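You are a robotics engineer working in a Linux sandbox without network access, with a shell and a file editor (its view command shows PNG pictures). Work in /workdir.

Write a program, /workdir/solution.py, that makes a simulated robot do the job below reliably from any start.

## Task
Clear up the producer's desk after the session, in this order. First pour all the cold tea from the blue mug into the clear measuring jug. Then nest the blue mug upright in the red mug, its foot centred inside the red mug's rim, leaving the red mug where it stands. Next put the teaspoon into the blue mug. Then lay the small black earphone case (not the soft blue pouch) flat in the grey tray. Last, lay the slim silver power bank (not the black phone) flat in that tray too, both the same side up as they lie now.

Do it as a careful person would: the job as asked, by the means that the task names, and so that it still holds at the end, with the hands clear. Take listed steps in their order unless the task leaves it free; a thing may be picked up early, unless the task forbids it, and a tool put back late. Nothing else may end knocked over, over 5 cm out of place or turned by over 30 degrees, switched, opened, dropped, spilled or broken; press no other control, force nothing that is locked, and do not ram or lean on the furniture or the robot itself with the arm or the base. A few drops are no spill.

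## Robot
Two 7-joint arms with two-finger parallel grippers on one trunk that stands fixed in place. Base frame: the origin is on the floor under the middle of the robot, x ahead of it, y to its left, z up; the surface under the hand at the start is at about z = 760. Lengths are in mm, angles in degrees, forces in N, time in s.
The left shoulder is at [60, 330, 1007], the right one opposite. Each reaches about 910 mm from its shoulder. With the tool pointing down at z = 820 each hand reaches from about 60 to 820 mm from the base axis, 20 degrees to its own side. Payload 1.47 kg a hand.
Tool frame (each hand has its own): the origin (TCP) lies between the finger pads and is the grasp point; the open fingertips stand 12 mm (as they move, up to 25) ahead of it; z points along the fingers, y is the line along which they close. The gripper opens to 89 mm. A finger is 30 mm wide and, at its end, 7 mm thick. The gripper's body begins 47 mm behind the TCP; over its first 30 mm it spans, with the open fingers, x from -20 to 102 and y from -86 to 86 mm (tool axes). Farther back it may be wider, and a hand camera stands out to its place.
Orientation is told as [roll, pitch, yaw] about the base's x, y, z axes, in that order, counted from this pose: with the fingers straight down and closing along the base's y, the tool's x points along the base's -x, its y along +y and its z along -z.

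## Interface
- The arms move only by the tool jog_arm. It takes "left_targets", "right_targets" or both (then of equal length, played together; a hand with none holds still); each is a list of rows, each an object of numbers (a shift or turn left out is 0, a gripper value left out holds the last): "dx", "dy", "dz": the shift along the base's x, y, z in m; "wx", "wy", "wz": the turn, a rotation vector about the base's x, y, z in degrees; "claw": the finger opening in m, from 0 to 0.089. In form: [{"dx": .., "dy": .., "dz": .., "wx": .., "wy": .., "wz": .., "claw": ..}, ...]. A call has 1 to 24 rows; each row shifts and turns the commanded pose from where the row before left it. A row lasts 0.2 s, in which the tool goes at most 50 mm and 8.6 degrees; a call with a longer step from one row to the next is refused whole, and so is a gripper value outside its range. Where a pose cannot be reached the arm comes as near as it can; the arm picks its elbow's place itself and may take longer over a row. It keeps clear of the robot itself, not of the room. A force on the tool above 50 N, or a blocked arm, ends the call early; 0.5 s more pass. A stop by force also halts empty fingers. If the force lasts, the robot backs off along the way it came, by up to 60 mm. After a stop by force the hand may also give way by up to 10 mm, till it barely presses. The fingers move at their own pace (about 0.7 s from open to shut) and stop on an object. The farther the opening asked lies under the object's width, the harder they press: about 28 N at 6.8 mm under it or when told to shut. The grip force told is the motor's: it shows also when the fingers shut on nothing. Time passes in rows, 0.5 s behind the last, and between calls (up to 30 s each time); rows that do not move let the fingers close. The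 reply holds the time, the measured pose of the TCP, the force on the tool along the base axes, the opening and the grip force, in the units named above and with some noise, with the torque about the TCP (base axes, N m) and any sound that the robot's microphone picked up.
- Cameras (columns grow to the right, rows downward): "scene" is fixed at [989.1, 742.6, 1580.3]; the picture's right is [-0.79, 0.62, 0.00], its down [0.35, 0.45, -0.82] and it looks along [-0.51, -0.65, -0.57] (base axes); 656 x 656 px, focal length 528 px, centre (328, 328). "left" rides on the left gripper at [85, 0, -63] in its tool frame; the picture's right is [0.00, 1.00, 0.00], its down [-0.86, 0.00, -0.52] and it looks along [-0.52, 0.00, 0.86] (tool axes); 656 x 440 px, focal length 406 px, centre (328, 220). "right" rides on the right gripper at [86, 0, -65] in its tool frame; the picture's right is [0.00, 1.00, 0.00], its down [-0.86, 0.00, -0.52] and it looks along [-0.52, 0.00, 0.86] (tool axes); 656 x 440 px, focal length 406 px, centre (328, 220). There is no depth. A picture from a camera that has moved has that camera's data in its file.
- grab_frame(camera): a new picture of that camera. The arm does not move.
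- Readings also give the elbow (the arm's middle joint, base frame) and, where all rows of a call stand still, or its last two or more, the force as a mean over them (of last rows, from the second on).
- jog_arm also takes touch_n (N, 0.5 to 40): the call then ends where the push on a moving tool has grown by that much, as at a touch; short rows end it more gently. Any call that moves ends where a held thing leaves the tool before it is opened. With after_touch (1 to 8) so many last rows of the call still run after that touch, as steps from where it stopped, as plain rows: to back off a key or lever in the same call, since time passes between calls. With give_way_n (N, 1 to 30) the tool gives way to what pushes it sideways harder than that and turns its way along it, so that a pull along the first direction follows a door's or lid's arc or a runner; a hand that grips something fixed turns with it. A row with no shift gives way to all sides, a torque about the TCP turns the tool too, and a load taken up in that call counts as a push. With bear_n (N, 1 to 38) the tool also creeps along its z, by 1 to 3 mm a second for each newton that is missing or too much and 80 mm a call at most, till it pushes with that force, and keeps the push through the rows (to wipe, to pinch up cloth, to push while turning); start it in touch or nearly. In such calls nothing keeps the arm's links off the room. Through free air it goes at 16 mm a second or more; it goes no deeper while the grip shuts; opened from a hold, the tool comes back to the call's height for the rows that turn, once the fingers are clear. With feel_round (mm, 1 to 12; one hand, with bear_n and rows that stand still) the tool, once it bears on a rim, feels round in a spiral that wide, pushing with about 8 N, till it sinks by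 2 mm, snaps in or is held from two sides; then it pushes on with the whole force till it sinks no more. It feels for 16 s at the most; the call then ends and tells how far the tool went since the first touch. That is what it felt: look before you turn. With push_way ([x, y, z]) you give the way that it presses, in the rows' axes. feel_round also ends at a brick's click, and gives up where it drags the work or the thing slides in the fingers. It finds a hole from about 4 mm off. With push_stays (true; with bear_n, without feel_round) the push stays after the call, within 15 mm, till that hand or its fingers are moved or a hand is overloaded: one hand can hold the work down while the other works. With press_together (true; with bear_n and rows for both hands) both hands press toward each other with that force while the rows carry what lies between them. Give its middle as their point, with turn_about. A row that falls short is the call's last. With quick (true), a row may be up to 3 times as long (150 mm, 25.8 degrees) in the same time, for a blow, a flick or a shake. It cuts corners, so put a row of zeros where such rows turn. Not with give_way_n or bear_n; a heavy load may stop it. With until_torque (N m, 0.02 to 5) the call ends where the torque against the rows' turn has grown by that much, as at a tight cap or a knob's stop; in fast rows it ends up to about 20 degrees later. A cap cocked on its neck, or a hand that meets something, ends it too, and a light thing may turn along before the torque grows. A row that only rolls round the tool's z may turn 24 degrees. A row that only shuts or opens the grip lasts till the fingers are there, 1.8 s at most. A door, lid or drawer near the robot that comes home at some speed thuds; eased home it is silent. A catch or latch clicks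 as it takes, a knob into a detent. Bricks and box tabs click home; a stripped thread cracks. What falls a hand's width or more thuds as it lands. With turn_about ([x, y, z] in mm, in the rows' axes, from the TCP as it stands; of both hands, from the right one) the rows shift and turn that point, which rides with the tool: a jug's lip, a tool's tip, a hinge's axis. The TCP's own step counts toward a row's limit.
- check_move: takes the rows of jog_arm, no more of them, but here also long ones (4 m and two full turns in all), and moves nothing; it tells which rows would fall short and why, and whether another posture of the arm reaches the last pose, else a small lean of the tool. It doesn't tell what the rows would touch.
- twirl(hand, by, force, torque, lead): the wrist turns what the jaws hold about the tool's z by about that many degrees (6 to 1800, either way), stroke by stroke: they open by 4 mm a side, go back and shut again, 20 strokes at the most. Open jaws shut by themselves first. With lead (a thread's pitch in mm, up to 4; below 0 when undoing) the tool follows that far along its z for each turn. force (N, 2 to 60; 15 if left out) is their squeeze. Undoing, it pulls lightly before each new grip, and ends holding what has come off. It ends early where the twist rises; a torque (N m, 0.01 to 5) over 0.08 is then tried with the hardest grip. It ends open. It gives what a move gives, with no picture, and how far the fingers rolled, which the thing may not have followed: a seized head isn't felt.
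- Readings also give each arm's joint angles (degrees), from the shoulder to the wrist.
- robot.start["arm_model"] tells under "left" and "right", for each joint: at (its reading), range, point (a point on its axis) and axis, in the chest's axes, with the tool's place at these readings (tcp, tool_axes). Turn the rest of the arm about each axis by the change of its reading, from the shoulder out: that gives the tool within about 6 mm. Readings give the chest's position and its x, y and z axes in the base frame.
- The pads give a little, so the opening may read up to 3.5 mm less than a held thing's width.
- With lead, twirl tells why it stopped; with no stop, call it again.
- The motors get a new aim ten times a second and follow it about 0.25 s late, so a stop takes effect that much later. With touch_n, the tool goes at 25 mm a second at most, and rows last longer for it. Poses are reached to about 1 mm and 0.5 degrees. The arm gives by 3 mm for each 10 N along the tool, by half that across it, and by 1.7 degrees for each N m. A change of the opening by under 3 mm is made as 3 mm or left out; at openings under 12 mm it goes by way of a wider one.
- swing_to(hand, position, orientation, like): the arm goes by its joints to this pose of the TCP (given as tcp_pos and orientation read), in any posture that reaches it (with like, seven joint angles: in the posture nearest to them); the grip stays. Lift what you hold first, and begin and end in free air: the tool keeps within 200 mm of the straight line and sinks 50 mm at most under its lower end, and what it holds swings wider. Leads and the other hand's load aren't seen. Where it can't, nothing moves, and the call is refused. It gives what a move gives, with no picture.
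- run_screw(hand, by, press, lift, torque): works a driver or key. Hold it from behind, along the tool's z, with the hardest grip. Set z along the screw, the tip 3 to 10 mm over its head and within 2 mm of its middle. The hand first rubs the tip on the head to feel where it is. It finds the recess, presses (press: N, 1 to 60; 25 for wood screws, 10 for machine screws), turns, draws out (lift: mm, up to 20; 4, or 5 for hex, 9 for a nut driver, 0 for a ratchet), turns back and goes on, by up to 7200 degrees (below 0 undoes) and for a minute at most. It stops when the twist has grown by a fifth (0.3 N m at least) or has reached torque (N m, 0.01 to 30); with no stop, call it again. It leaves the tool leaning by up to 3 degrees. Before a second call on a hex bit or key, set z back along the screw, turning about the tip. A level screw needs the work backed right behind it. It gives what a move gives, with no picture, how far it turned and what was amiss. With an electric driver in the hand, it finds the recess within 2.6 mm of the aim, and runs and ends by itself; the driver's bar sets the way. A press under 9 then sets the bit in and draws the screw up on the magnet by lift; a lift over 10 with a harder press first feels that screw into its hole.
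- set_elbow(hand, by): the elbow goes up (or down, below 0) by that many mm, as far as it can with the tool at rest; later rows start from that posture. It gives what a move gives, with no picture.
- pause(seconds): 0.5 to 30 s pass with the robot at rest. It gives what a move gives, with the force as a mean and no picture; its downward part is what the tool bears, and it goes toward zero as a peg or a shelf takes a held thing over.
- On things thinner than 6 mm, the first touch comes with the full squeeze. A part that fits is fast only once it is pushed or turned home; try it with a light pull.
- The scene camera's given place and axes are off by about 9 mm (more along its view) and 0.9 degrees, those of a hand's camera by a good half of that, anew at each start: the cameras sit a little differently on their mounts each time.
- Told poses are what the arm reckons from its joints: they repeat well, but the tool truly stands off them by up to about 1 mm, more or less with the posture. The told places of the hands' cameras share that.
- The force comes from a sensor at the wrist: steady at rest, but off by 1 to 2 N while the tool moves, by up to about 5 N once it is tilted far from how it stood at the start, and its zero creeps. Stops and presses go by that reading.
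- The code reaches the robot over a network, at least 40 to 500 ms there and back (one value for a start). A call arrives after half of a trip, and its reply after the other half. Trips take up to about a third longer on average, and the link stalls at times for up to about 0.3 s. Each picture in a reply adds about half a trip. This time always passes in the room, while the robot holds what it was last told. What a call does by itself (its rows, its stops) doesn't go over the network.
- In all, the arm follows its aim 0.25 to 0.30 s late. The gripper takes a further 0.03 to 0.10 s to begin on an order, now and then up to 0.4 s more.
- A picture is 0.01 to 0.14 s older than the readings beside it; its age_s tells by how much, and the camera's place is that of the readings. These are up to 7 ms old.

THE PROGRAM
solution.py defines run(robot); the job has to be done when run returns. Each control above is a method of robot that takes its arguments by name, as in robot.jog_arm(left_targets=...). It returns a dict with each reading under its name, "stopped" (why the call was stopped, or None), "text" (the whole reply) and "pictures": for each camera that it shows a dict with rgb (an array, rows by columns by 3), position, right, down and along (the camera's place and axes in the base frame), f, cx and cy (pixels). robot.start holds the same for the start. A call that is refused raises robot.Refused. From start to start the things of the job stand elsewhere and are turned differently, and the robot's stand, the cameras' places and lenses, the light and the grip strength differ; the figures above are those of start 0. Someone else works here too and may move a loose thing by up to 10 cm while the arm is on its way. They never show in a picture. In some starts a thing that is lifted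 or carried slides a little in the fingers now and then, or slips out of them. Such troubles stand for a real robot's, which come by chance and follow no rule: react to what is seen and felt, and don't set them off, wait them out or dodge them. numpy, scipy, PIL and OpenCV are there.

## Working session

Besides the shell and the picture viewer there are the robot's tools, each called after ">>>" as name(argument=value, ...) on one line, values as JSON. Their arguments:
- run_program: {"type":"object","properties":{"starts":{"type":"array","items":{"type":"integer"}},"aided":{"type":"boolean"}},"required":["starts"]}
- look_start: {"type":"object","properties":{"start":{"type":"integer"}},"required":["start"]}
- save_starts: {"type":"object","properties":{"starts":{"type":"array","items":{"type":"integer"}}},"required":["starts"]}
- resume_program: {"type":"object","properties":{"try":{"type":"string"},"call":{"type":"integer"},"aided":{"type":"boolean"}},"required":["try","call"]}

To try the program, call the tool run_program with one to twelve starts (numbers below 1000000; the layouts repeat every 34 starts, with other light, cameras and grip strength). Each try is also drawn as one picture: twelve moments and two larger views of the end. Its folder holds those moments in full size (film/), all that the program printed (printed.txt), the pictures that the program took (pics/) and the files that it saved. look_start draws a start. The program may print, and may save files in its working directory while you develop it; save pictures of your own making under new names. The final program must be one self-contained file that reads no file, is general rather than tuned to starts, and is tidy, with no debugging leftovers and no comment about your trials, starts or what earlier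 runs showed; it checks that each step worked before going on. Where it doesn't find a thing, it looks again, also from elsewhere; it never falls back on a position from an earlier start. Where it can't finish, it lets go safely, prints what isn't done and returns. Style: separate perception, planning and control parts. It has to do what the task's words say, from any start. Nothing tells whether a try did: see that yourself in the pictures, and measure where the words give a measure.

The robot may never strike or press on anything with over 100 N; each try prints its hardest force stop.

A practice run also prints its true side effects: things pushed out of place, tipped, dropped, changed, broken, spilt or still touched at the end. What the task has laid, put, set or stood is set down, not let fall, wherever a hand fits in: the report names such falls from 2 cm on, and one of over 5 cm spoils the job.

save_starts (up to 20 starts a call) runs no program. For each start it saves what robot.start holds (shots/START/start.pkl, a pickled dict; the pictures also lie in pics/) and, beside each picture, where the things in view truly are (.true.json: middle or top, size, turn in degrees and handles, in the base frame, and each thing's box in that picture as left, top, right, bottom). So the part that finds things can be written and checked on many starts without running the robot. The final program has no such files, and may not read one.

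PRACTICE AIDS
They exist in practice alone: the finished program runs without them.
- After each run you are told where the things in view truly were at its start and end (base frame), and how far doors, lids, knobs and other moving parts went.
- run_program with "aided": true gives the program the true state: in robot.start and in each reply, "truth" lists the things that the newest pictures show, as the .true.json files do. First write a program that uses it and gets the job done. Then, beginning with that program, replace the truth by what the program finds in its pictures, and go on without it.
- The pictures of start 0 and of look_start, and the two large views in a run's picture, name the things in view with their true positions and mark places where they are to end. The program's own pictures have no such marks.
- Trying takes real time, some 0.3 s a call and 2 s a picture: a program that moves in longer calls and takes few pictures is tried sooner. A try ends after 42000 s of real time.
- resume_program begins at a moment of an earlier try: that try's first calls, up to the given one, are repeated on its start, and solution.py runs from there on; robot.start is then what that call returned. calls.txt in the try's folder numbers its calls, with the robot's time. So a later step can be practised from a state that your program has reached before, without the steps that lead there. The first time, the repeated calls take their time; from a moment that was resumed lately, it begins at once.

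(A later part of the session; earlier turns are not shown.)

```bash
cd /workdir && cat src/p3a_views.py
```

```text
# ======================================================================================
# Perception: pictures, and outlines fitted to them
# ======================================================================================

CLEAR_EDGE = 4.0                # a slope of so many times the picture's grain


@dataclass(eq=False)
class View:
    """A picture from a hand's camera, with the part that the hand and its load hide."""
    picture: dict
    mount: np.ndarray           # the camera's true pose in its told frame, or None while that is not known
    hand: np.ndarray
    opening: float
    grip: Grip

    def __post_init__(self):
        picture = self.picture
        self.told = np.eye(4)
        self.told[:3] = np.column_stack([picture[key] for key in ("right", "down", "along", "position")])
        self.calibrated = self.mount is not None
        self.camera = self.told @ self.mount if self.calibrated else self.told
        self.focal, self.centre = picture["f"], np.array([picture["cx"], picture["cy"]]) - 0.5
        self.rgb = cv2.GaussianBlur(picture["rgb"].astype(np.float32), (0, 0), 0.9)
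        self.brightness = np.log(np.median(self.rgb) + 8)
        tones = np.log(self.rgb + 60)
        self.tones = tones / np.median(np.abs(np.gradient(tones, axis=1)))      # slopes come in units of the grain
        tips = [self.hand @ shift([0, side * self.opening / 2, fingertip(self.opening)]) for side in (-1, 1)]
        self.free = self.near = self._unhidden(tips, [FINGER_HULL * [1, side, 1] for side in (-1, 1)])
        if self.grip:       # `free` is where the desk shows; `near` is where a mug at the fingers does
            self.free = self.free * self._unhidden([self.hand @ self.grip.offset], [self.grip.thing.hull])
            self.near = self._unhidden([], [])

    def _unhidden(self, poses, hulls):
        mask = np.zeros(self.rgb.shape[:2], np.uint8)
        mask[3:-3, 3:-3] = 1
        for pose, hull in zip(poses, hulls):
            corners = self.project(apply(pose, hull)).clip(-5000, 5000).astype(np.int32)
            cv2.fillConvexPoly(mask, cv2.convexHull(corners), 0)
        return cv2.erode(mask, np.ones((7, 7), np.uint8), borderValue=1).astype(np.float32)

    @cached_property
    def edges(self):
        """The products xx, xy and yy of the picture's slopes, scaled so that any clear edge counts as 1."""
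        down, right = np.gradient(self.tones, axis=(0, 1))
        products = np.dstack([np.mean(a * b, axis=-1) for a, b in ((right, right), (right, down), (down, down))])
        scale = self.near / (products[..., 0] + products[..., 2] + CLEAR_EDGE ** 2)
        return cv2.GaussianBlur(products * scale[..., None], (0, 0), 1.2)

    def project(self, points, camera=None):
        local = apply(inverse(self.camera if camera is None else camera), points)
        return self.focal * local[..., :2] / np.maximum(local[..., 2:], 10.0) + self.centre

    def scale_at(self, point):
        """Pixels to the millimetre."""
        return self.focal / max(apply(inverse(self.camera), point)[2], 10.0)

    def on_level(self, pixels, height):
        rays = np.column_stack([(pixels - self.centre) / self.focal, np.ones(len(pixels))]) @ self.camera[:3, :3].T
        return place_of(self.camera) + rays * (height - self.camera[2, 3]) / np.minimum(rays[:, 2:], -0.2)

    def colours(self, points, mask=None):
        """The colours at those of the points that are in sight."""
        pixels = self.project(points).reshape(1, -1, 2)
        return sample(self.rgb, pixels)[sample(self.free if mask is None else mask, pixels) > 0.99]

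    def roughness(self, points):
        """From 0 to 1, how full of edges the picture is at those of the points that are in sight."""
        pixels = self.project(points).reshape(1, -1, 2)
        values = sample(self.edges, pixels)[sample(self.free, pixels) > 0.99]
        return values[:, ::2].sum() / max(len(values), 1)

    def agreement(self, pixels, across):
        """From -1 to 1, how well the edges at the pixels run square to the directions `across`."""
        xx, xy, yy = np.moveaxis(sample(self.edges, pixels), -1, 0)
        u, v = np.moveaxis(across, -1, 0)
        return (u * u - v * v) * (xx - yy) + 4 * u * v * xy

    def beside(self, points, hull):
        """Which points are seen beside the body that the hull's points span."""
        corners = self.project(hull).astype(np.float32)
        corners = cv2.convexHull(corners)[:, 0]
        sides, reach = np.roll(corners, -1, axis=0) - corners, self.project(points)[..., None, :] - corners
        return np.any(sides[:, 0] * reach[..., 1] < sides[:, 1] * reach[..., 0], axis=-1)


def sample(image, pixels):
    return cv2.remap(image, pixels.astype(np.float32), None, cv2.INTER_LINEAR)


# ---------------------------------------------------------------- cues: how a profile across an outline shows it

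PROFILE_STEP = 0.5              # pixels


def slope(profile):
    return np.gradient(profile, PROFILE_STEP, axis=1)


def any_edge(profile, _):
    return np.sqrt(np.mean(slope(profile) ** 2, axis=-1))


def white_inside(profile, _):
    """White against red or blue shows best in green."""
    return -slope(profile[..., 1])


def light_inside(profile, _):
    return -slope(profile).min(axis=-1)


def dark_inside(profile, _):
    return slope(profile[..., 1])


def light_ridge(profile, scale):
    """A line of about 3 mm that is lighter than both its sides."""
    rise = slope(profile.mean(-1))
    half = max(round(1.7 * scale / PROFILE_STEP), 3)
    return np.minimum(np.roll(rise, half, axis=1), -np.roll(rise, -half, axis=1))


@dataclass(frozen=True, eq=False)
class Outline:
    """Points along an edge of a thing, in its frame, with the outward normals."""
    points: np.ndarray
    normals: np.ndarray
    cue: object = any_edge

    @property
    def tangents(self):
        return np.cross(UP, self.normals)

    def part(self, chosen):
        return Outline(self.points[chosen], self.normals[chosen], self.cue)


def polygon(corners, height, cue=any_edge, spacing=3.0):
    """The outline through corners that run anticlockwise."""
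    corners = np.vstack([corners, corners[:1]])
    marks = np.concatenate([[0], np.cumsum(np.linalg.norm(np.diff(corners, axis=0), axis=1))])
    spots = np.linspace(0, marks[-1], 2 * round(marks[-1] / spacing / 2), endpoint=False)

    def at(spots):
        return np.column_stack([np.interp(spots % marks[-1], marks, column) for column in corners.T] + [0 * spots])

    normals = np.cross(at(spots + 0.5) - at(spots - 0.5), UP)
    return Outline(at(spots) + height * UP, normals / np.linalg.norm(normals, axis=1, keepdims=True), cue)


def rounded_box(length, width, corner, height, cue=any_edge):
    angles = np.arange(2.5, 360, 5)
    directions = heading(angles)[:, :2]
    return polygon(np.sign(directions) * (np.array([length, width]) / 2 - corner) + corner * directions, height, cue)


def circle(radius, height, cue=any_edge):
    return rounded_box(2 * radius, 2 * radius, radius, height, cue)


class Trace:
    """How strongly a view shows an outline at each distance across where a pose puts it."""

    def __init__(self, view, outline, pose, reach, mask=None):
        pixels = view.project(apply(pose, outline.points))
        along = view.project(apply(pose, outline.points + outline.tangents)) - pixels
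        outward = view.project(apply(pose, outline.points + outline.normals)) - pixels
        along /= np.linalg.norm(along, axis=1, keepdims=True) + 1e-9
        across = along[:, ::-1] * [1, -1]
        across *= np.sign(np.sum(across * outward, axis=1, keepdims=True))
        self.view, self.outline, self.pixels, self.across = view, outline, pixels, across
        self.offsets = np.arange(-reach - 8, reach + 8.1, PROFILE_STEP)
        spots = pixels[:, None] + self.offsets[:, None] * across[:, None]
        profile = np.mean([sample(view.tones, spots + step * along[:, None]) for step in (-2, -1, 0, 1, 2)], axis=0)
        self.free = sample(view.free if mask is None else mask, spots) > 0.99
        self.scale = view.scale_at(apply(pose, outline.points.mean(0)))
        self.strength = np.maximum(outline.cue(profile, self.scale), 0)
        peaks = (self.strength >= np.roll(self.strength, 1, axis=1)) & (self.strength > np.roll(self.strength, -1, axis=1))
        self.peaks = peaks * self.free * self.strength ** 2 / (self.strength ** 2 + CLEAR_EDGE ** 2)

    def offsets_of(self, pixels):
        return np.sum((pixels - self.pixels) * self.across, axis=1)

    def pull(self, at, spread):
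        """Where the edges near the offsets `at` draw each point, and how hard."""
        weights = self.peaks * np.sqrt(self.strength) * np.exp(-0.5 * ((self.offsets - at[:, None]) / spread) ** 2)
        total = weights.sum(axis=1) + 1e-9
        return weights @ self.offsets / total, total / (total + 1.0)

    @property
    def in_sight(self):
        return self.free[:, np.abs(self.offsets) <= 2].all(axis=1)

    @property
    def support(self):
        """For each point, up to 1, how well an edge of the right kind and direction bears it out."""
        near = self.peaks * np.exp(-0.5 * (self.offsets / max(1.2, 0.7 * self.scale)) ** 2)
        return (near.max(axis=1) + self.view.agreement(self.pixels[None], self.across)[0]) / 2


def settle(traces, predict, stiffness, spread):
    """The parameters at which the pixels that `predict` gives lie best on the traces' edges."""
    def offsets(values):
        return np.concatenate([trace.offsets_of(pixels) for trace, pixels in zip(traces, predict(values))])

    values = np.zeros(len(stiffness))
    jacobian = np.column_stack([(offsets(0.01 * unit) - offsets(values)) / 0.01 for unit in np.eye(len(values))])
    cuts = np.cumsum([len(trace.pixels) for trace in traces])[:-1]
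    for width in np.repeat(np.geomspace(spread, 1.2, 4), 3):
        pulls = [trace.pull(at, width) for trace, at in zip(traces, np.split(jacobian @ values, cuts))]
        targets, weights = map(np.concatenate, zip(*pulls))
        weighted = jacobian.T * weights
        values = np.linalg.solve(weighted @ jacobian + np.diag(stiffness), weighted @ targets)
    return values


def nudged(pose, values, freedom):
    """The pose moved in its own frame, by values for the chosen ones of three shifts and three turns."""
    change = np.zeros(6)
    change[list(freedom)] = values
    return pose @ shift(change[:3]) @ turn(change[3:])


def fit(view, outlines, pose, freedom, slack, mask=None):
    """The pose near a given one, `slack` off at most, at which the outlines lie on the picture's edges."""
    for spread in (max(slack * view.scale_at(place_of(pose)) / 2, 1.5), 1.5):
        traces = [Trace(view, outline, pose, 3 * spread, mask) for outline in outlines]
        values = settle(traces, lambda values: [view.project(apply(nudged(pose, values, freedom), outline.points))
                                                for outline in outlines], np.full(len(freedom), 0.05), spread)
        pose = nudged(pose, values, freedom)
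    return pose


# ---------------------------------------------------------------- the search for an outline

CELL = 2.5
DESK_AREA = np.array([[180.0, -760.0], [960.0, 760.0]])


def edge_map(view, height, xs, ys):
    """The edges as they would lie on a level, each as a complex number at twice the angle of its normal."""
    grid = np.dstack([*np.meshgrid(xs, ys), np.full((len(ys), len(xs)), height)])
    pixels = view.project(grid)
    blur = 0.5 * CELL * view.scale_at(view.on_level(view.centre[None], height)[0])
    xx, xy, yy = np.moveaxis(sample(cv2.GaussianBlur(view.edges * view.free[..., None], (0, 0), blur), pixels), -1, 0)
    along_y, along_x = np.gradient(pixels, axis=(0, 1))
    u, v = np.moveaxis(along_x + 1j * along_y, -1, 0)
    field = (xx * u * u + 2 * xy * u * v + yy * v * v) / (np.abs(u) ** 2 + np.abs(v) ** 2 + 1e-9) * 2
    return field.astype(np.complex64)


def search(view, outlines, level, yaws):
    """The poses on a level at which the outlines agree with the picture's edges, the best first."""
    rows, columns = view.free.shape
    seen = view.on_level(np.array(list(product((0, columns), (0, rows)))), level)[:, :2]
    low, high = np.maximum(seen.min(0) - 70, DESK_AREA[0]), np.minimum(seen.max(0) + 70, DESK_AREA[1])
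    if np.any(high < low + 100):
        return []
    xs, ys = (start + CELL * np.arange(fft.next_fast_len(int((end - start) / CELL))) for start, end in zip(low, high))
    spectra = [fft.fft2(edge_map(view, level + outline.points[:, 2].mean(), xs, ys)) for outline in outlines]
    scores = []
    for yaw in yaws:
        total = 0
        for outline, spectrum in zip(outlines, spectra):
            points, normals = (apply(turn(yaw * UP), part) for part in (outline.points, outline.normals))
            cells = np.round(points[:, 1::-1] / CELL).astype(int) % spectrum.shape
            stencil = np.zeros_like(spectrum)
            np.add.at(stencil, tuple(cells.T), (normals[:, 0] + 1j * normals[:, 1]) ** 2)
            total = total + spectrum * fft.fft2(stencil).conj()
        scores.append(fft.ifft2(total).real)
    best, turns = np.max(scores, axis=0), np.argmax(scores, axis=0)
    peaks = np.argwhere(best == cv2.dilate(best, np.ones((7, 7), np.uint8)))
    peaks = peaks[np.argsort(-best[tuple(peaks.T)])[:40]]
    return [standing([xs[column], ys[row], level], yaws[turns[row, column]]) for row, column in peaks]
```

```bash
cd /workdir && cat src/p3b_things.py
```

```text
# ======================================================================================
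# Perception: the things
# ======================================================================================

ON_LEVEL = (0, 1, 5)            # the freedom of a thing that lies or stands on something


def mirrored(half):
    half = np.array(half, float)
    return np.vstack([half, half[-2:0:-1] * [1, -1]])


MUG_RIM = circle(39.3, BLUE.height - 1, white_inside)
MUG_BOTTOM = circle(34.0, MUG_FLOOR + 1.5, dark_inside)
MUG_HANDLE = np.array([[46, 0, 80], [52, 0, 80], [58, 0, 79], [64, 0, 76], [69, 0, 70], [72, 0, 62], [73, 0, 53],
                       [71, 0, 44], [66, 0, 36], [60, 0, 30], [53, 0, 25]], float)
JUG_RIM = polygon(mirrored([*59 * heading(np.arange(0, 126, 5))[:, :2], (-55, 27.5), (-68, 11), (-71.5, 0)]), JUG.height)
JUG_BASE = circle(49.0, 3.0)
SPOON_EDGE = polygon(mirrored([(70, 0), (68, 6), (62, 11.5), (55, 14), (47, 14.5), (38, 13), (30, 9), (24, 3), (15, 2.2),
                               (-20, 3.2), (-50, 5), (-63, 5), (-68, 3.5), (-70, 0)]), 0.0)
SPOON_EDGE.points[:, 2] = np.interp(SPOON_EDGE.points[:, 0], [-55, -30, 0, 17, 30, 70], [2, 6, 11.5, 13, 10, 10])
CASE_PIPING = rounded_box(71, 53, 12, CASE.height, light_ridge)
CASE_WAIST = rounded_box(85, 66, 16, 16)
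BANK_EDGE = rounded_box(93.5, 48, 3, 11, light_inside)
TRAY_RIM = rounded_box(247, 127, 8, TRAY.height, light_ridge)
SPOON_BOWL = np.array([[46, 0, 8]]) + np.vstack([heading(np.arange(0, 360, 15)) * [22 * k, 13 * k, 0] for k in (0.5, 0.9)])
SPOON_HALO = Outline(SPOON_EDGE.points[::2] + 9 * SPOON_EDGE.normals[::2], np.tile(X, (len(SPOON_EDGE.points[::2]), 1)))
BANK_LABEL = np.array([[x, y, BANK.height] for x in (17, 20.5, 24) for y in range(-12, 13, 3)], float)


def inside(outline):
    return np.vstack([outline.points * [share, share, 1] for share in (0.3, 0.55, 0.8)])


def around(outline, distance):
    return outline.points + distance * outline.normals


def log_colour(view, points, mask=None):
    colours = view.colours(points, mask)
    return np.log(np.median(colours, axis=0) + 8) if len(colours) else np.full(3, np.nan)


def glaze(thing, tones):
    """How much of a mug's own colour there is in logarithmic colours."""
    return tones @ ([-1.0, 0.0, 1.0] if thing is BLUE else [1.0, -0.6, -0.4])


def handle_contrast(view, thing, pose):
    """For each of the yaws, how far a handle there would stand out from its background in the mug's colour."""
    yaws = np.arange(0, 360, 3)
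    handles = np.array([apply(pose @ turn(yaw * UP), MUG_HANDLE + side * Y) for yaw in yaws for side in (-13, -2, 2, 13)])
    pixels = view.project(handles)
    tints = glaze(thing, np.log(sample(view.rgb, pixels) + 8)).reshape(len(yaws), 4, -1)
    shown = (view.beside(handles, apply(pose, thing.hull)) & (sample(view.free, pixels) > 0.99)).reshape(tints.shape)
    contrast = np.minimum(tints[:, 1] - tints[:, 0], tints[:, 2] - tints[:, 3]).clip(-0.5, 0.5)
    counted = shown.all(axis=1)
    return yaws, gaussian_filter1d((contrast * counted).sum(axis=1) / (counted.sum(axis=1) + 3), 1.0, mode="wrap")


def mug_tint(view, pose):
    """How much bluer than its white lining a mug is outside, on its wall or else on the edge of its rim."""
    ring = circle(39.0, 0.0)
    facing = ring.points[ring.normals @ apply(inverse(pose), place_of(view.camera)) > 39]
    wall = apply(pose, np.vstack([facing + z * UP for z in range(15, 95, 15)]))
    wall = wall[view.beside(wall, apply(pose, around(MUG_RIM, 2.5)))] if len(wall) else wall
    outside = wall if len(wall) > 8 and len(view.colours(wall)) > 8 else apply(pose, MUG_RIM.points)
    return glaze(BLUE, log_colour(view, outside) - log_colour(view, apply(pose, around(MUG_RIM, -3))))


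def evidence(view, outlines, pose, mask=None):
    """For each outline, the share that is in sight and its support; and how firmly they fix the place."""
    traces = [Trace(view, outline, pose, 3, mask) for outline in outlines]
    normals = np.vstack([trace.outline.normals[:, :2] * np.sqrt(trace.support.clip(0) * trace.in_sight)[:, None]
                         for trace in traces])
    return (np.array([trace.in_sight.mean() for trace in traces]),
            np.array([(trace.support * trace.in_sight).sum() / (trace.in_sight.sum() + 1) for trace in traces]),
            np.linalg.eigvalsh(normals.T @ normals)[0])


def mug_with_axis(view, pose, mask):
    """An empty mug's pose with its lean, from its rim and the edge of its floor; None if that is not seen."""
    leans = np.array(list(product(np.arange(-27, 27.1, 1.5), repeat=2)))
    swings = Rotation.from_rotvec(np.column_stack([leans, 0 * leans[:, 0]]), degrees=True).as_matrix()
    rim = pose @ shift(BLUE.height * UP)
    sides = []
    for distance in (-2.5, 2.5):
        points = apply(rim, (around(MUG_BOTTOM, distance)[::2] - BLUE.height * UP) @ swings.transpose(0, 2, 1))
        sides.append(sample(view.tones[..., 1], view.project(points)))
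    shown = (sample(mask, view.project(points)) > 0.99) & ~view.beside(points, apply(pose, around(MUG_RIM, -4)))
    best = (np.tanh((sides[1] - sides[0]) / 15) * shown).sum(axis=1).argmax()
    pose = rim @ turn([*leans[best], 0]) @ shift(-BLUE.height * UP)
    for slack in (4, 2):
        floor = MUG_BOTTOM.part(~view.beside(apply(pose, MUG_BOTTOM.points), apply(pose, around(MUG_RIM, -5))))
        if len(floor.points) < 0.45 * len(MUG_BOTTOM.points):
            return None
        pose = fit(view, [MUG_RIM, floor], pose, range(5), slack, mask)
    return pose if evidence(view, [MUG_RIM, floor], pose, mask)[1].min() > 0.35 else None


@dataclass(frozen=True)
class Looks:
    """How a thing shows, and the least that a find needs."""
    outlines: tuple
    yaws: range
    support: tuple              # for each outline
    in_sight: float             # of the first outline
    firmness: float = 7.0
    levels: tuple = (DESK,)
    halo: tuple = ()            # outlines that only steer the search, away from long straight edges


NESTED = DESK + RED.height - NEST_DEPTH
LOOKS = {BLUE: Looks((MUG_RIM,), range(1), (0.68,), 0.6, levels=(DESK, NESTED)),
         RED: Looks((MUG_RIM,), range(1), (0.68,), 0.6),
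         JUG: Looks((JUG_RIM, JUG_BASE), range(0, 360, 20), (0.38, 0.3), 0.7),
         SPOON: Looks((SPOON_EDGE,), range(0, 360, 5), (0.55,), 0.85, 2.5, halo=(SPOON_HALO,)),
         CASE: Looks((CASE_PIPING, CASE_WAIST), range(0, 180, 6), (0.21, 0.4), 0.85, levels=(SLEEVE, DESK + 2)),
         BANK: Looks((BANK_EDGE,), range(0, 180, 6), (0.64,), 0.85, levels=(DESK + 1,)),
         TRAY: Looks((TRAY_RIM,), range(0, 180, 3), (0.64,), 0.4, 19.0)}
AS_EXPECTED = 12.0
FARTHEST_MOVE = 220.0


@dataclass(frozen=True)
class Sighting:
    merit: float
    fitted: np.ndarray
    level: float

    @property
    def pose(self):
        return raised(self.fitted, self.level - self.fitted[2, 3])


def shown_outlines(view, thing, pose):
    """The thing's outlines, without what the thing itself hides."""
    if thing is CASE:
        return CASE_PIPING, CASE_WAIST.part(view.beside(apply(pose, CASE_WAIST.points), apply(pose, around(CASE_PIPING, 1))))
    return LOOKS[thing].outlines


def has_texture(view, thing, pose):
    """Whether the surface at a pose, which may be a little off, looks like the thing's."""
    if thing is SPOON:
        return view.roughness(apply(pose, SPOON_BOWL)) > view.roughness(apply(pose, around(SPOON_EDGE, 8))) + 0.36
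    if thing is BANK:
        label = max(view.roughness(apply(pose, BANK_LABEL * [end, 1, 1])) for end in (-1, 1))
        return (label > view.roughness(apply(pose, BANK_LABEL * [0.2, 1, 1])) + 0.18
                and log_colour(view, apply(pose, inside(BANK_EDGE))).mean() > view.brightness + 0.1)
    if thing is CASE:
        lid = apply(pose, inside(CASE_PIPING))
        colour = log_colour(view, lid)
        return (view.roughness(lid) < 0.3 and colour[0] < colour[2] - 0.12 and colour.mean() < view.brightness + 0.12
                and (pose[2, 3] < SLEEVE - 15 or has_sleeve_around(view, pose, colour)))
    return True


def has_sleeve_around(view, pose, lid):
    """Whether the case lies on something much bluer than its black lid."""
    colours = view.colours(apply(pose, around(CASE_WAIST, 9) * [1, 1, 0]))
    return len(colours) > 20 and np.percentile(glaze(BLUE, np.log(colours + 8) - lid), 80) > 0.3


def is_that_mug(view, thing, pose):
    """Whether a ring is a mug's light rim round a dark inside, with the right colour outside."""
    depths = view.colours(apply(pose, inside(MUG_RIM)))[:, 0]
    if len(depths) == 0 or not log_colour(view, apply(pose, around(MUG_RIM, -2.5)))[0] > np.log(np.percentile(depths, 20) + 8) + 0.6:
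        return False
    tint = mug_tint(view, pose)
    return tint > 0.03 if thing is BLUE else tint < -0.06


def sightings(view, thing, before):
    """All the places where the view seems to show the thing."""
    looks, seeds = LOOKS[thing], []
    for level in looks.levels if before is not None else looks.levels[:1]:
        found = search(view, looks.outlines + looks.halo, level, looks.yaws)
        seeds += list(islice((seed for seed in found if (before is None or level_distance(seed, before) < FARTHEST_MOVE)
                              and has_texture(view, thing, seed)), 4))
    usual = looks.levels[0]
    if before is not None:
        usual = min(looks.levels, key=lambda level: abs(level - before[2, 3]))
        seeds.append(standing([*place_of(before)[:2], usual], yaw_of(before)))
    for seed in seeds:
        outlines = shown_outlines(view, thing, seed)
        pose = fit(view, outlines, seed, ON_LEVEL if view.calibrated else ON_LEVEL + (2,), 5)
        in_sight, support, firmness = evidence(view, outlines, pose)
        expected = before is not None and np.linalg.norm(place_of(pose) - place_of(before)) < AS_EXPECTED
        margins = (support - looks.support + 0.06 * expected)[in_sight >= min(in_sight[0], 0.25)]
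        if (margins.min() > 0 and in_sight[0] > looks.in_sight * (0.7 if expected else 1.0) and firmness > looks.firmness
                and abs(pose[2, 3] - seed[2, 3]) < 35 and has_texture(view, thing, pose)
                and (thing not in (BLUE, RED) or expected or is_that_mug(view, thing, pose))):
            yield Sighting(margins.mean() + 0.12 * (seed[2, 3] == usual) + 0.3 * in_sight[0], pose, seed[2, 3])


def best_of(sightings):
    return max(filter(None, sightings), key=lambda sighting: sighting.merit, default=None)


def find(view, thing, before):
    """The best sighting of a thing that was last seen at `before`, or None."""
    best = best_of(sightings(view, thing, before))
    if best is None or thing not in (BLUE, RED):
        return best
    yaws, contrast = handle_contrast(view, thing, best.fitted)
    if contrast.max() > 0.12:
        return Sighting(best.merit + contrast.max(), best.fitted @ turn(yaws[contrast.argmax()] * UP), best.level)
    if before is not None and level_distance(best.pose, before) < AS_EXPECTED:
        return Sighting(best.merit, standing(place_of(best.fitted), yaw_of(before)), best.level)
    return best if thing is RED or best.level == NESTED else None


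def best_rim(view, guesses):
    """The pose, turned as one of the guesses, at which a mug's rim fits a close view best; or None."""
    poses = [fit(view, [MUG_RIM], guess, (0, 1, 2), 7, view.near) for guess in guesses]
    supports = [evidence(view, [MUG_RIM], pose, view.near)[1][0] for pose in poses]
    return poses[np.argmax(supports)] if max(supports) > 0.55 else None


def upper_tints(view, pose, height, distances):
    """How blue the picture is beside the upper arc of a ring round a mug, at some distances out from its wall."""
    ring = circle(39.0, height)
    rows = view.project(apply(pose, ring.points))[:, 1]
    spots = np.array([apply(pose, around(ring.part(rows < np.percentile(rows, 25)), distance)) for distance in distances])
    return np.median(glaze(BLUE, np.log(sample(view.rgb, view.project(spots)) + 8)), axis=1).mean()


def swung_mug(view):
    """The rough pose of a held mug that has swung so far that its blue wall shows beyond its rim; or None."""
    expected, best, pose = view.grip.offset, 0.0, None
    pivot = shift(top_of(BLUE, expected))
    for swing, slid in product(range(-30, 61, 2), range(-24, 25, 3)):
        guess = view.hand @ shift(slid * X) @ pivot @ turn(swing * Y) @ inverse(pivot) @ expected
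        rim, foot = (view.project(apply(guess, ring.points))[:, 1].min() for ring in (MUG_RIM, MUG_BOTTOM))
        if 20 < foot < rim - 40:
            wall = min(upper_tints(view, guess, height, (-1, -3, -5) if height < 10 else (0,)) for height in (5, 50, 85))
            steps = (wall - upper_tints(view, guess, 5, (1, 3, 5)), wall - upper_tints(view, guess, 94, (-1, -3, -5)))
            if min(steps) > 0.25 and sum(steps) > best:
                best, pose = sum(steps), guess
    return pose


def held_mug(view):
    """The pose of the mug in the hand, where it may have slid and swung between the pads; or None."""
    expected = view.hand @ view.grip.offset
    pose = best_rim(view, [shift(slid * view.hand[:3, 0]) @ expected @ shift(-sunk * UP)
                           for slid, sunk in ((0, -6), (0, 0), (0, 8), (0, 16), (-9, 0), (9, 0))])
    if pose is not None and not has_tea(view, pose):
        pose = mug_with_axis(view, pose, view.near)
    return swung_mug(view) if pose is None else pose


def nested_mug(view, red, yaw):
    """The pose of the blue mug in the red one, however it leans; or None."""
    seat = top_of(RED, red) - NEST_DEPTH * UP
    rims = [seed for seed in search(view, [MUG_RIM], NESTED, [0]) if level_distance(seed, red) < 50][:3]
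    leans = [np.cross(UP, place_of(rim) - seat) / BLUE.height for rim in rims]
    rim = best_rim(view, [shift(seat) @ turn(np.degrees(lean)) @ turn(yaw * UP) for lean in [np.zeros(3), *leans]])
    return None if rim is None else mug_with_axis(view, rim, view.near)


def spoon_shows_in(view, mug):
    """Whether a straight handle rises from the mug's floor to its rim."""
    shares = np.linspace(0.35, 0.95, 20)[:, None]
    feet = np.array([[x, y, MUG_FLOOR] for x, y in product(range(-28, 29, 4), repeat=2) if np.hypot(x, y) < 29])
    tops = around(MUG_RIM, -6)[None, :, None]
    pixels = view.project(apply(mug, feet[:, None, None] * (1 - shares) + tops * shares)).reshape(-1, len(shares), 2)
    along = pixels[:, -1] - pixels[:, 0]
    length = np.linalg.norm(along, axis=1, keepdims=True)
    agreement = view.agreement(pixels, (along[:, ::-1] * [1, -1] / length)[:, None])
    long_enough = length[:, 0] > 22 * view.scale_at(top_of(BLUE, mug))
    return np.percentile(agreement[long_enough], 25, axis=1).max() > 0.55


def has_tea(view, pose):
    """Whether the inside of the mug is the deep red of tea, against its white lining."""
    bottom, lining = (log_colour(view, apply(pose, points), view.near)
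                      for points in (inside(MUG_BOTTOM), around(MUG_RIM, -4)))
    return -glaze(BLUE, bottom - lining) > 0.34


# ---------------------------------------------------------------- where a camera truly sits

class Mark:
    """The edge of a well-marked thing as one view shows it."""

    def __init__(self, view, thing, sighting, yaw):
        self.view, self.thing = view, thing
        spin = wrap(yaw_of(sighting.pose) - yaw, 180.0) if thing in (TRAY, BANK) else 0.0
        self.trace = Trace(view, LOOKS[thing].outlines[0], standing(place_of(sighting.fitted), yaw + spin), 4)
        self.offsets, weights = self.trace.pull(np.zeros(len(self.trace.pixels)), 1.2)
        self.weights = weights * self.trace.in_sight

    def misfit(self, mount, pose, swell):
        pixels = self.view.project(apply(pose, around(self.trace.outline, swell)), self.view.told @ mount)
        return (self.trace.offsets_of(pixels) - self.offsets) * self.weights


def adjusted(marks, poses):
    """The mount, and each mark's misfit, when the mount and the things are moved to fit the marks best."""
    def misfits(values):
        mount, changes = nudged(np.eye(4), values[:6], range(6)), dict(zip(poses, values[6:].reshape(-1, 4)))
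        moved = {thing: nudged(poses[thing], change[:3], ON_LEVEL) for thing, change in changes.items()}
        return [mark.misfit(mount, moved[mark.thing], changes[mark.thing][3]) for mark in marks]

    stiffness = np.concatenate([[0.2, 0.2, 0.2, 2, 2, 2], *([0.01, 0.01, 0.01 if thing in (TRAY, BANK) else 100, 30]
                                                         for thing in poses)])
    values = least_squares(lambda values: np.concatenate([values * stiffness, *misfits(values)]), 0 * stiffness,
                           loss="soft_l1", max_nfev=40).x
    return nudged(np.eye(4), values[:6], range(6)), [np.sqrt(np.mean(misfit ** 2)) for misfit in misfits(values)]


def calibrated_mount(views):
    """The camera's true pose in its told frame, at which the views agree about the things; None if they cannot."""
    marks, poses = [], {}
    for thing in (BLUE, RED, TRAY, BANK):
        seen = [(view, found) for view in views if (found := best_of(sightings(view, thing, None)))]
        groups = [[pair for pair in seen if level_distance(pair[1].pose, found.pose) < 35] for _, found in seen]
        if len(group := max(groups, key=len, default=[])) > 1:
            poses[thing] = group[-1][1].pose
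            marks += [Mark(view, thing, found, yaw_of(poses[thing])) for view, found in group]
    while len(marks) >= 4 and len({id(mark.view) for mark in marks}) >= 3:
        mount, misfits = adjusted(marks, poses)
        if max(misfits) < 1.0:
            return mount
        marks.pop(np.argmax(misfits))
    return None
```

```bash
cd /workdir && cat src/p4_planning.py
```

```text
# ======================================================================================
# Planning
# ======================================================================================

SHOULDERS = {"left": np.array([60.0, 330.0, 1007.0]), "right": np.array([60.0, -330.0, 1007.0])}
CAMERA_PLACE = np.array([86.0, 0.0, -65.0])
CAMERA_TILT = 31.3
WRIST_BACK, WRIST_OFFSET, UPPER_ARM, FOREARM = 247.0, 76.0, 298.0, 351.0
LONGEST_STRETCH = 642.0
TRAVEL_MARGIN = 25.0
STEEPEST_CLIMB = 4.0
STRAY = 100.0                   # how far a loose thing may have been moved unseen
APPROACH_OPENING = {BLUE: FULL_OPENING, SPOON: 34.0, CASE: 82.0, BANK: 72.0}
RELEASE_OPENING = {BLUE: FULL_OPENING, SPOON: 22.0, CASE: 77.0, BANK: 62.0}
LIFT = {BLUE: 30.0, SPOON: 26.0, CASE: 45.0, BANK: 30.0}
SPOON_TIPS = 1.2                # the fingertips' height over the desk as they take the spoon
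POUR_ANGLES = np.arange(0.0, 116.0, 5.0)
POUR_HEIGHTS = ([0, 30, 45, 60, 75, 100, 115], [115, 94, 65, 46, 36, 34, 50])   # of the lip over the jug, by angle
RETURN_HEIGHTS = ([0, 50, 100, 115], [130, 112, 55, 50])                        # with room for a mug that has swung


@dataclass
class Option:
    """One way to do a step: the hand's poses in their order, and what it costs."""
    cost: float
    poses: list
    side: str = None
    grip: Grip = None


def cheapest(options):
    return sorted((option for option in options if np.isfinite(option.cost)), key=lambda option: option.cost)


def radial(side, pose):
    return azimuth(place_of(pose) - SHOULDERS[side])


def twist_of(side, hand):
    """How far the wrist is turned from having the camera outward."""
    return wrap(side_of(hand) - radial(side, hand))


def stretch(side, hand):
    """The distance from the shoulder to the wrist joint."""
    line = apply(hand, -WRIST_BACK * UP) - SHOULDERS[side]
    axial = line @ hand[:3, 2]
    return np.hypot(axial, np.sqrt(line @ line - axial ** 2) - WRIST_OFFSET)


def forearm_balls(side, hand):
    """Balls along the forearm, for a raised elbow."""
    wrist = apply(hand, -WRIST_BACK * UP)
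    line = SHOULDERS[side] - wrist
    length = np.linalg.norm(line)
    span = np.clip(length - WRIST_OFFSET / 2, 100.0, UPPER_ARM + FOREARM)
    along = (span ** 2 + FOREARM ** 2 - UPPER_ARM ** 2) / (2 * span)
    elbow = wrist + line * along / span + 0.5 * np.sqrt(max(FOREARM ** 2 - along ** 2, 0.0)) * UP
    return np.column_stack([np.linspace(wrist, elbow, 6)[1:], np.full(5, 55.0)])


def clearance(world, side, poses, balls, skip=(), spread=lambda thing: 0.0):
    """The least distance of the arm, at any of the poses, from the things of the world, each widened by its spread."""
    cloud = np.vstack([part for pose in poses for part in (moved_balls(pose, balls), forearm_balls(side, pose))])
    gaps = [(prism.distance(apply(inverse(pose), cloud[:, :3]), spread(thing)) - cloud[:, 3]).min()
            for thing, pose in world.items() if thing not in skip for prism in thing.prisms]
    return min(gaps, default=np.inf)


def strain(world, side, poses, balls, skip=()):
    """A cost for poses that are far, cramped, twisted or close to other things; infinite if they cannot be."""
    stretches = [stretch(side, pose) for pose in poses]
    if max(stretches) > LONGEST_STRETCH:
        return np.inf
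    gap = clearance(world, side, poses, balls, skip)
    if gap < 1.0:
        return np.inf
    return ((max(max(stretches) - 540, 0) / 45) ** 2 + (max(260 - min(stretches), 0) / 45) ** 2
            + (max(20 - gap, 0) / 6) ** 2 + (abs(twist_of(side, poses[0])) / 130) ** 4)


# ---------------------------------------------------------------- places to look from

OUTLOOK_HEIGHT = 520.0
FIRST_OUTLOOKS = {"left": ((440, 380, 0), (380, 540, 0), (590, 40, 0), (520, 120, 60), (520, 60, -60)),  # x, y, twist
                  "right": ((570, -350, 0), (700, -400, 0), (600, -130, 50), (540, -300, -55))}
MORE_OUTLOOKS = (("right", 600, -130), ("right", 440, -170), ("right", 680, -480), ("right", 400, -480),
                 ("left", 610, 30), ("left", 450, 200), ("left", 380, 540), ("left", 600, 520))


def aimed(hand, target, height, pitch=0.0):
    """The hand shifted so that its camera, `height` above the target, sees it `pitch` above the picture's middle."""
    ray = (hand @ turn((pitch - CAMERA_TILT) * Y))[:3, 2]
    camera = target + ray * height / ray[2]
    return shift(camera - apply(hand, CAMERA_PLACE)) @ hand


def view_from_above(side, target, height, twist=0.0, pitch=0.0):
    """A hand pose that looks down at the target, as steeply as the reach allows."""
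    for tilt in np.arange(CAMERA_TILT, 70, 6):
        hand = aimed(hand_pose(target, azimuth(target - SHOULDERS[side]) + twist, tilt), target, height, pitch)
        if stretch(side, hand) < LONGEST_STRETCH - 25:
            break
    return hand


def outlook(side, x, y, twist):
    return view_from_above(side, np.array([x, y, DESK]), OUTLOOK_HEIGHT, twist)


def looking_side(place):
    return "left" if place[1] > 40 else "right"


def outlooks_for(place):
    """Sides and hand poses that overlook the whole desk, those nearest to a place first."""
    spots = [(side, x, y, twist) for twist in (0, 60, -60) for side, x, y in MORE_OUTLOOKS]
    spots.sort(key=lambda spot: np.linalg.norm(place[:2] - spot[1:3]) + 5 * abs(spot[3]))
    return [(spot[0], outlook(*spot)) for spot in spots]


def tray_end(tray, hand):
    """The end of the tray that the camera can see past a held thing."""
    ends = apply(tray, [[way * TRAY.body.length / 2, 0, TRAY.height] for way in (-1, 1)])
    return ends[np.argmax(ends @ heading(side_of(hand)))]


def within_reach(side, hand, spare=15.0):
    """The pose, drawn toward the shoulder as far as it takes to reach it."""
    while stretch(side, hand) > LONGEST_STRETCH - spare and level_distance(hand, shift(SHOULDERS[side])) > 100:
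        hand = shift(-3 * heading(radial(side, hand))) @ hand
    return hand


def in_free_air(world, side, hand, balls):
    """The pose, drawn in and raised as far as it takes to be in easy reach and well clear of the things."""
    hand = within_reach(side, hand)
    while clearance(world, side, [hand], balls, spread=lambda thing: 15.0) < TRAVEL_MARGIN:
        hand = within_reach(side, raised(hand, 10))
    return hand


# ---------------------------------------------------------------- ways through the air

def sweep(side, start, end, twist):
    """Poses from start to end that turn the wrist, now at `twist`, the way that keeps it within its range."""
    spin = twist_of(side, end) - twist + wrap(radial(side, end) - radial(side, start))
    unspun = stepped(end, np.zeros(3), -spin * UP)
    shares = np.linspace(0, 1, int(abs(spin) // 75) + 2)
    return [stepped(blend(start, unspun, share), np.zeros(3), share * spin * UP) for share in shares]


def itinerary(side, start, twist, poses):
    """A few poses that stand for the whole way from start through the poses, for a check of the reach."""
    way = []
    for pose in poses:
        spin = np.linalg.norm(step_between(start, pose)[1])
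        if spin > 25 or np.linalg.norm(step_between(start, pose)[0]) > 30 and spin < 1 or pose is poses[-1]:
            way += sweep(side, start, pose, twist)[1:]
            start, twist = pose, twist_of(side, pose)
    return way


def clear_level(world, side, pose, balls, lowest, spread):
    """The least height, from `lowest` on, at which a hand over this pose clears the desk and the things."""
    cloud = moved_balls(pose, balls)
    level = max(lowest, DESK + TRAVEL_MARGIN - (cloud[:, 2] - cloud[:, 3]).min() + pose[2, 3])
    while clearance(world, side, [raised(pose, level - pose[2, 3])], balls, spread=spread) < TRAVEL_MARGIN:
        level += 12
    return level


def route(world, side, start, end, balls, twist, loaded, unsure):
    """A way over the things, the unsure ones wherever they may have gone. A load is kept low as long as it can be."""
    way = sweep(side, start, end, twist)
    count = int(np.linalg.norm(place_of(end) - place_of(start)) / (len(way) - 1) // 25) + 4
    way = [blend(a, b, share) for a, b in zip(way, way[1:]) for share in np.arange(count) / count] + [end]
    levels = np.array([clear_level(world, side, pose, balls, min(start[2, 3], end[2, 3]),
                                   lambda thing: STRAY if thing in unsure else 10.0) for pose in way])
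    if loaded:
        run = np.linspace(0, level_distance(start, end), len(way))
        levels = np.max(levels - STEEPEST_CLIMB * np.abs(run - run[:, None]), axis=1)
        levels = np.minimum(np.maximum.accumulate(levels), np.maximum.accumulate(levels[::-1])[::-1])
    else:
        levels = np.maximum(levels.max(), [pose[2, 3] for pose in way])
    way = [raised(pose, level - pose[2, 3]) for pose, level in zip(way, levels)]
    return [within_reach(side, pose, spare=0.0) for pose in way] + [end]


# ---------------------------------------------------------------- grasps, in the thing's frame

def resting_hand(x, side, tilt, roll, opening, tips):
    """A grasp whose lowest finger corner lies `tips` above the support, with the pads over x."""
    hand = hand_pose(np.zeros(3), side, tilt, roll)
    tip = fingertip(opening)
    corners = apply(hand, [[a, b * opening / 2, tip] for a, b in product((-15, 15), (-1, 1))])
    return shift([x - corners[:, 0].mean(), -corners[:, 1].mean(), tips - corners[:, 2].min()]) @ hand


def grasps(thing):
    """Pairs of a cost and a hand pose."""
    if thing is BLUE:       # with the pads well below the rim, near its weight, the mug does not swing as it is tipped
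        for tilt, handle in product((40, 50), (-45, -35, 35, 45, 135, 150, 165, 180, 195, 210, 225)):
            yield (tilt - 40) / 10, hand_pose((thing.height - 30) * UP - (tilt - 22) / 2 * heading(-handle), -handle, tilt)
    elif thing is SPOON:
        yield 0.0, resting_hand(-18, 180, -15, 0, thing.grip_width, SPOON_TIPS)
        yield 1.5, resting_hand(-18, 0, 15, 0, thing.grip_width, SPOON_TIPS)
    else:
        tips = 7.0 if thing is CASE else 2.5
        for x, side, tilt, roll in product((0, -16, 16), (0, 180), (0, 8, 15, 22, 30, 45), (0, -3, 3, -6, 6)):
            yield ((x / 8) ** 2 + (tilt / 30) ** 2 + (roll / 3) ** 2,
                   resting_hand(x, side, tilt, roll, thing.grip_width, tips))


def hover_height(thing):
    """How far above its grasp the hand stands when the fingers are clear of the thing."""
    return 66.0 if thing is BLUE else thing.height + 22.0


def pickups(world, sides, thing, destinations):
    """Grasps of a thing, judged together with the best that `destinations` offers for them."""
    options = []
    for side, (cost, local) in product(sides, grasps(thing)):
        hand = world[thing] @ local
        poses = [raised(hand, hover_height(thing) + 20), hand]
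        cost += strain(world, side, poses, hand_balls(APPROACH_OPENING[thing]), skip=[thing])
        options.append(Option(cost, poses, side, Grip(thing, inverse(local))))
    rest = {other: pose for other, pose in world.items() if other is not thing}
    options = cheapest(options)[:10]
    for option in options:
        for destination in destinations:
            onward = cheapest(destination(rest, option.side, option.grip))
            option.cost += onward[0].cost if onward else np.inf
            option.poses = option.poses + (onward[0].poses if onward else [])
    return cheapest(options)


# ---------------------------------------------------------------- destinations of a held thing

def upright_hand(grip, place, side):
    """The hand that holds its thing upright at a place, with the camera toward the azimuth `side`."""
    return grip.hand_for(standing(place, side - side_of(grip.hand_for(np.eye(4)))))


def pour_poses(jug, grip, way, lip, lift, heights):
    """Hand poses that tip the mug toward the azimuth `way`, about the lip that lies `lip` round from the camera."""
    to_lip = heading(way) * BLUE.body.width / 2 + BLUE.height * UP
    upright = upright_hand(grip, -to_lip, way - lip)
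    spot = top_of(JUG, jug) - 15 * heading(way)
    return [shift(spot + (np.interp(angle, *heights) + lift) * UP) @ turn(angle * heading(way + 90)) @ upright
            for angle in POUR_ANGLES]


def pours(world, side, grip):
    """Pours across the arm's line, with the hand leaning outward, so that the wrist stays in front of the jug."""
    jug, balls = world[JUG], grip.balls()
    handle = -side_of(grip.hand_for(np.eye(4)))
    farthest = np.linalg.norm((place_of(jug) - SHOULDERS[side])[:2]) + 85
    for lip, swerve, lift in product((-48, 48), (0, -15, 15, 30), (0, 15)):
        if abs(wrap(handle - lip)) < 70:
            continue
        way = radial(side, jug) + np.sign(lip) * (90 + swerve)
        poses = pour_poses(jug, grip, way, lip, lift, POUR_HEIGHTS)
        poses += pour_poses(jug, grip, way, lip, 0, RETURN_HEIGHTS)[-2::-1]
        cloud = np.vstack([moved_balls(pose, balls) for pose in poses[::4]])
        beyond = (np.linalg.norm(cloud[:, :2] - SHOULDERS[side][:2], axis=1) + cloud[:, 3]).max() - farthest
        cost = strain(world, side, poses[::2] + poses[-1:], balls) + (max(beyond, 0) / 10) ** 2
        yield Option(cost + (swerve / 30) ** 2 + lift / 5, poses)


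def nestings(world, side, grip):
    seat = top_of(RED, world[RED]) - NEST_DEPTH * UP
    for twist in (0, -25, 25, -50, 50, -80, 80):
        hand = upright_hand(grip, seat, radial(side, world[RED]) + twist)
        poses = [raised(hand, 22), hand]
        yield Option(strain(world, side, poses, grip.balls(FULL_OPENING), skip=[RED]) + (twist / 60) ** 2, poses)


def spoon_drops(world, side, grip):
    """The spoon bowl down on the mug's floor, its handle leaning away from the hand."""
    floor = apply(world[BLUE], MUG_FLOOR * UP)
    for lean, twist in product((20, 12), range(90, 271, 20)):
        toward_hand = radial(side, world[BLUE]) + twist
        tip = floor + heading(toward_hand) * lean * 0.55
        hand = grip.hand_for(standing(tip, toward_hand) @ turn((90 - lean) * Y) @ shift([-70, 0, -8]))
        poses = [raised(hand, BLUE.height + 15), raised(hand, 50), hand]
        cost = strain(world, side, poses, hand_balls(RELEASE_OPENING[SPOON]))
        yield Option(cost + ((twist - 180) / 90) ** 2, poses)


def tray_slots(world, side, grip):
    """The thing lengthwise at either end of the tray."""
    tray, thing = world[TRAY], grip.thing
    end = (TRAY.body.length - thing.body.length) / 2 - TRAY.body.wall - 16
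    for along, yaw in product((-end, end, -end + 10, end - 10), (0, 180)):
        hand = grip.hand_for(tray @ standing([along, 0, TRAY_FLOOR], yaw))
        poses = [raised(hand, TRAY.height + 25), hand]
        yield Option(strain(world, side, poses, grip.balls(RELEASE_OPENING[thing])), poses)
```

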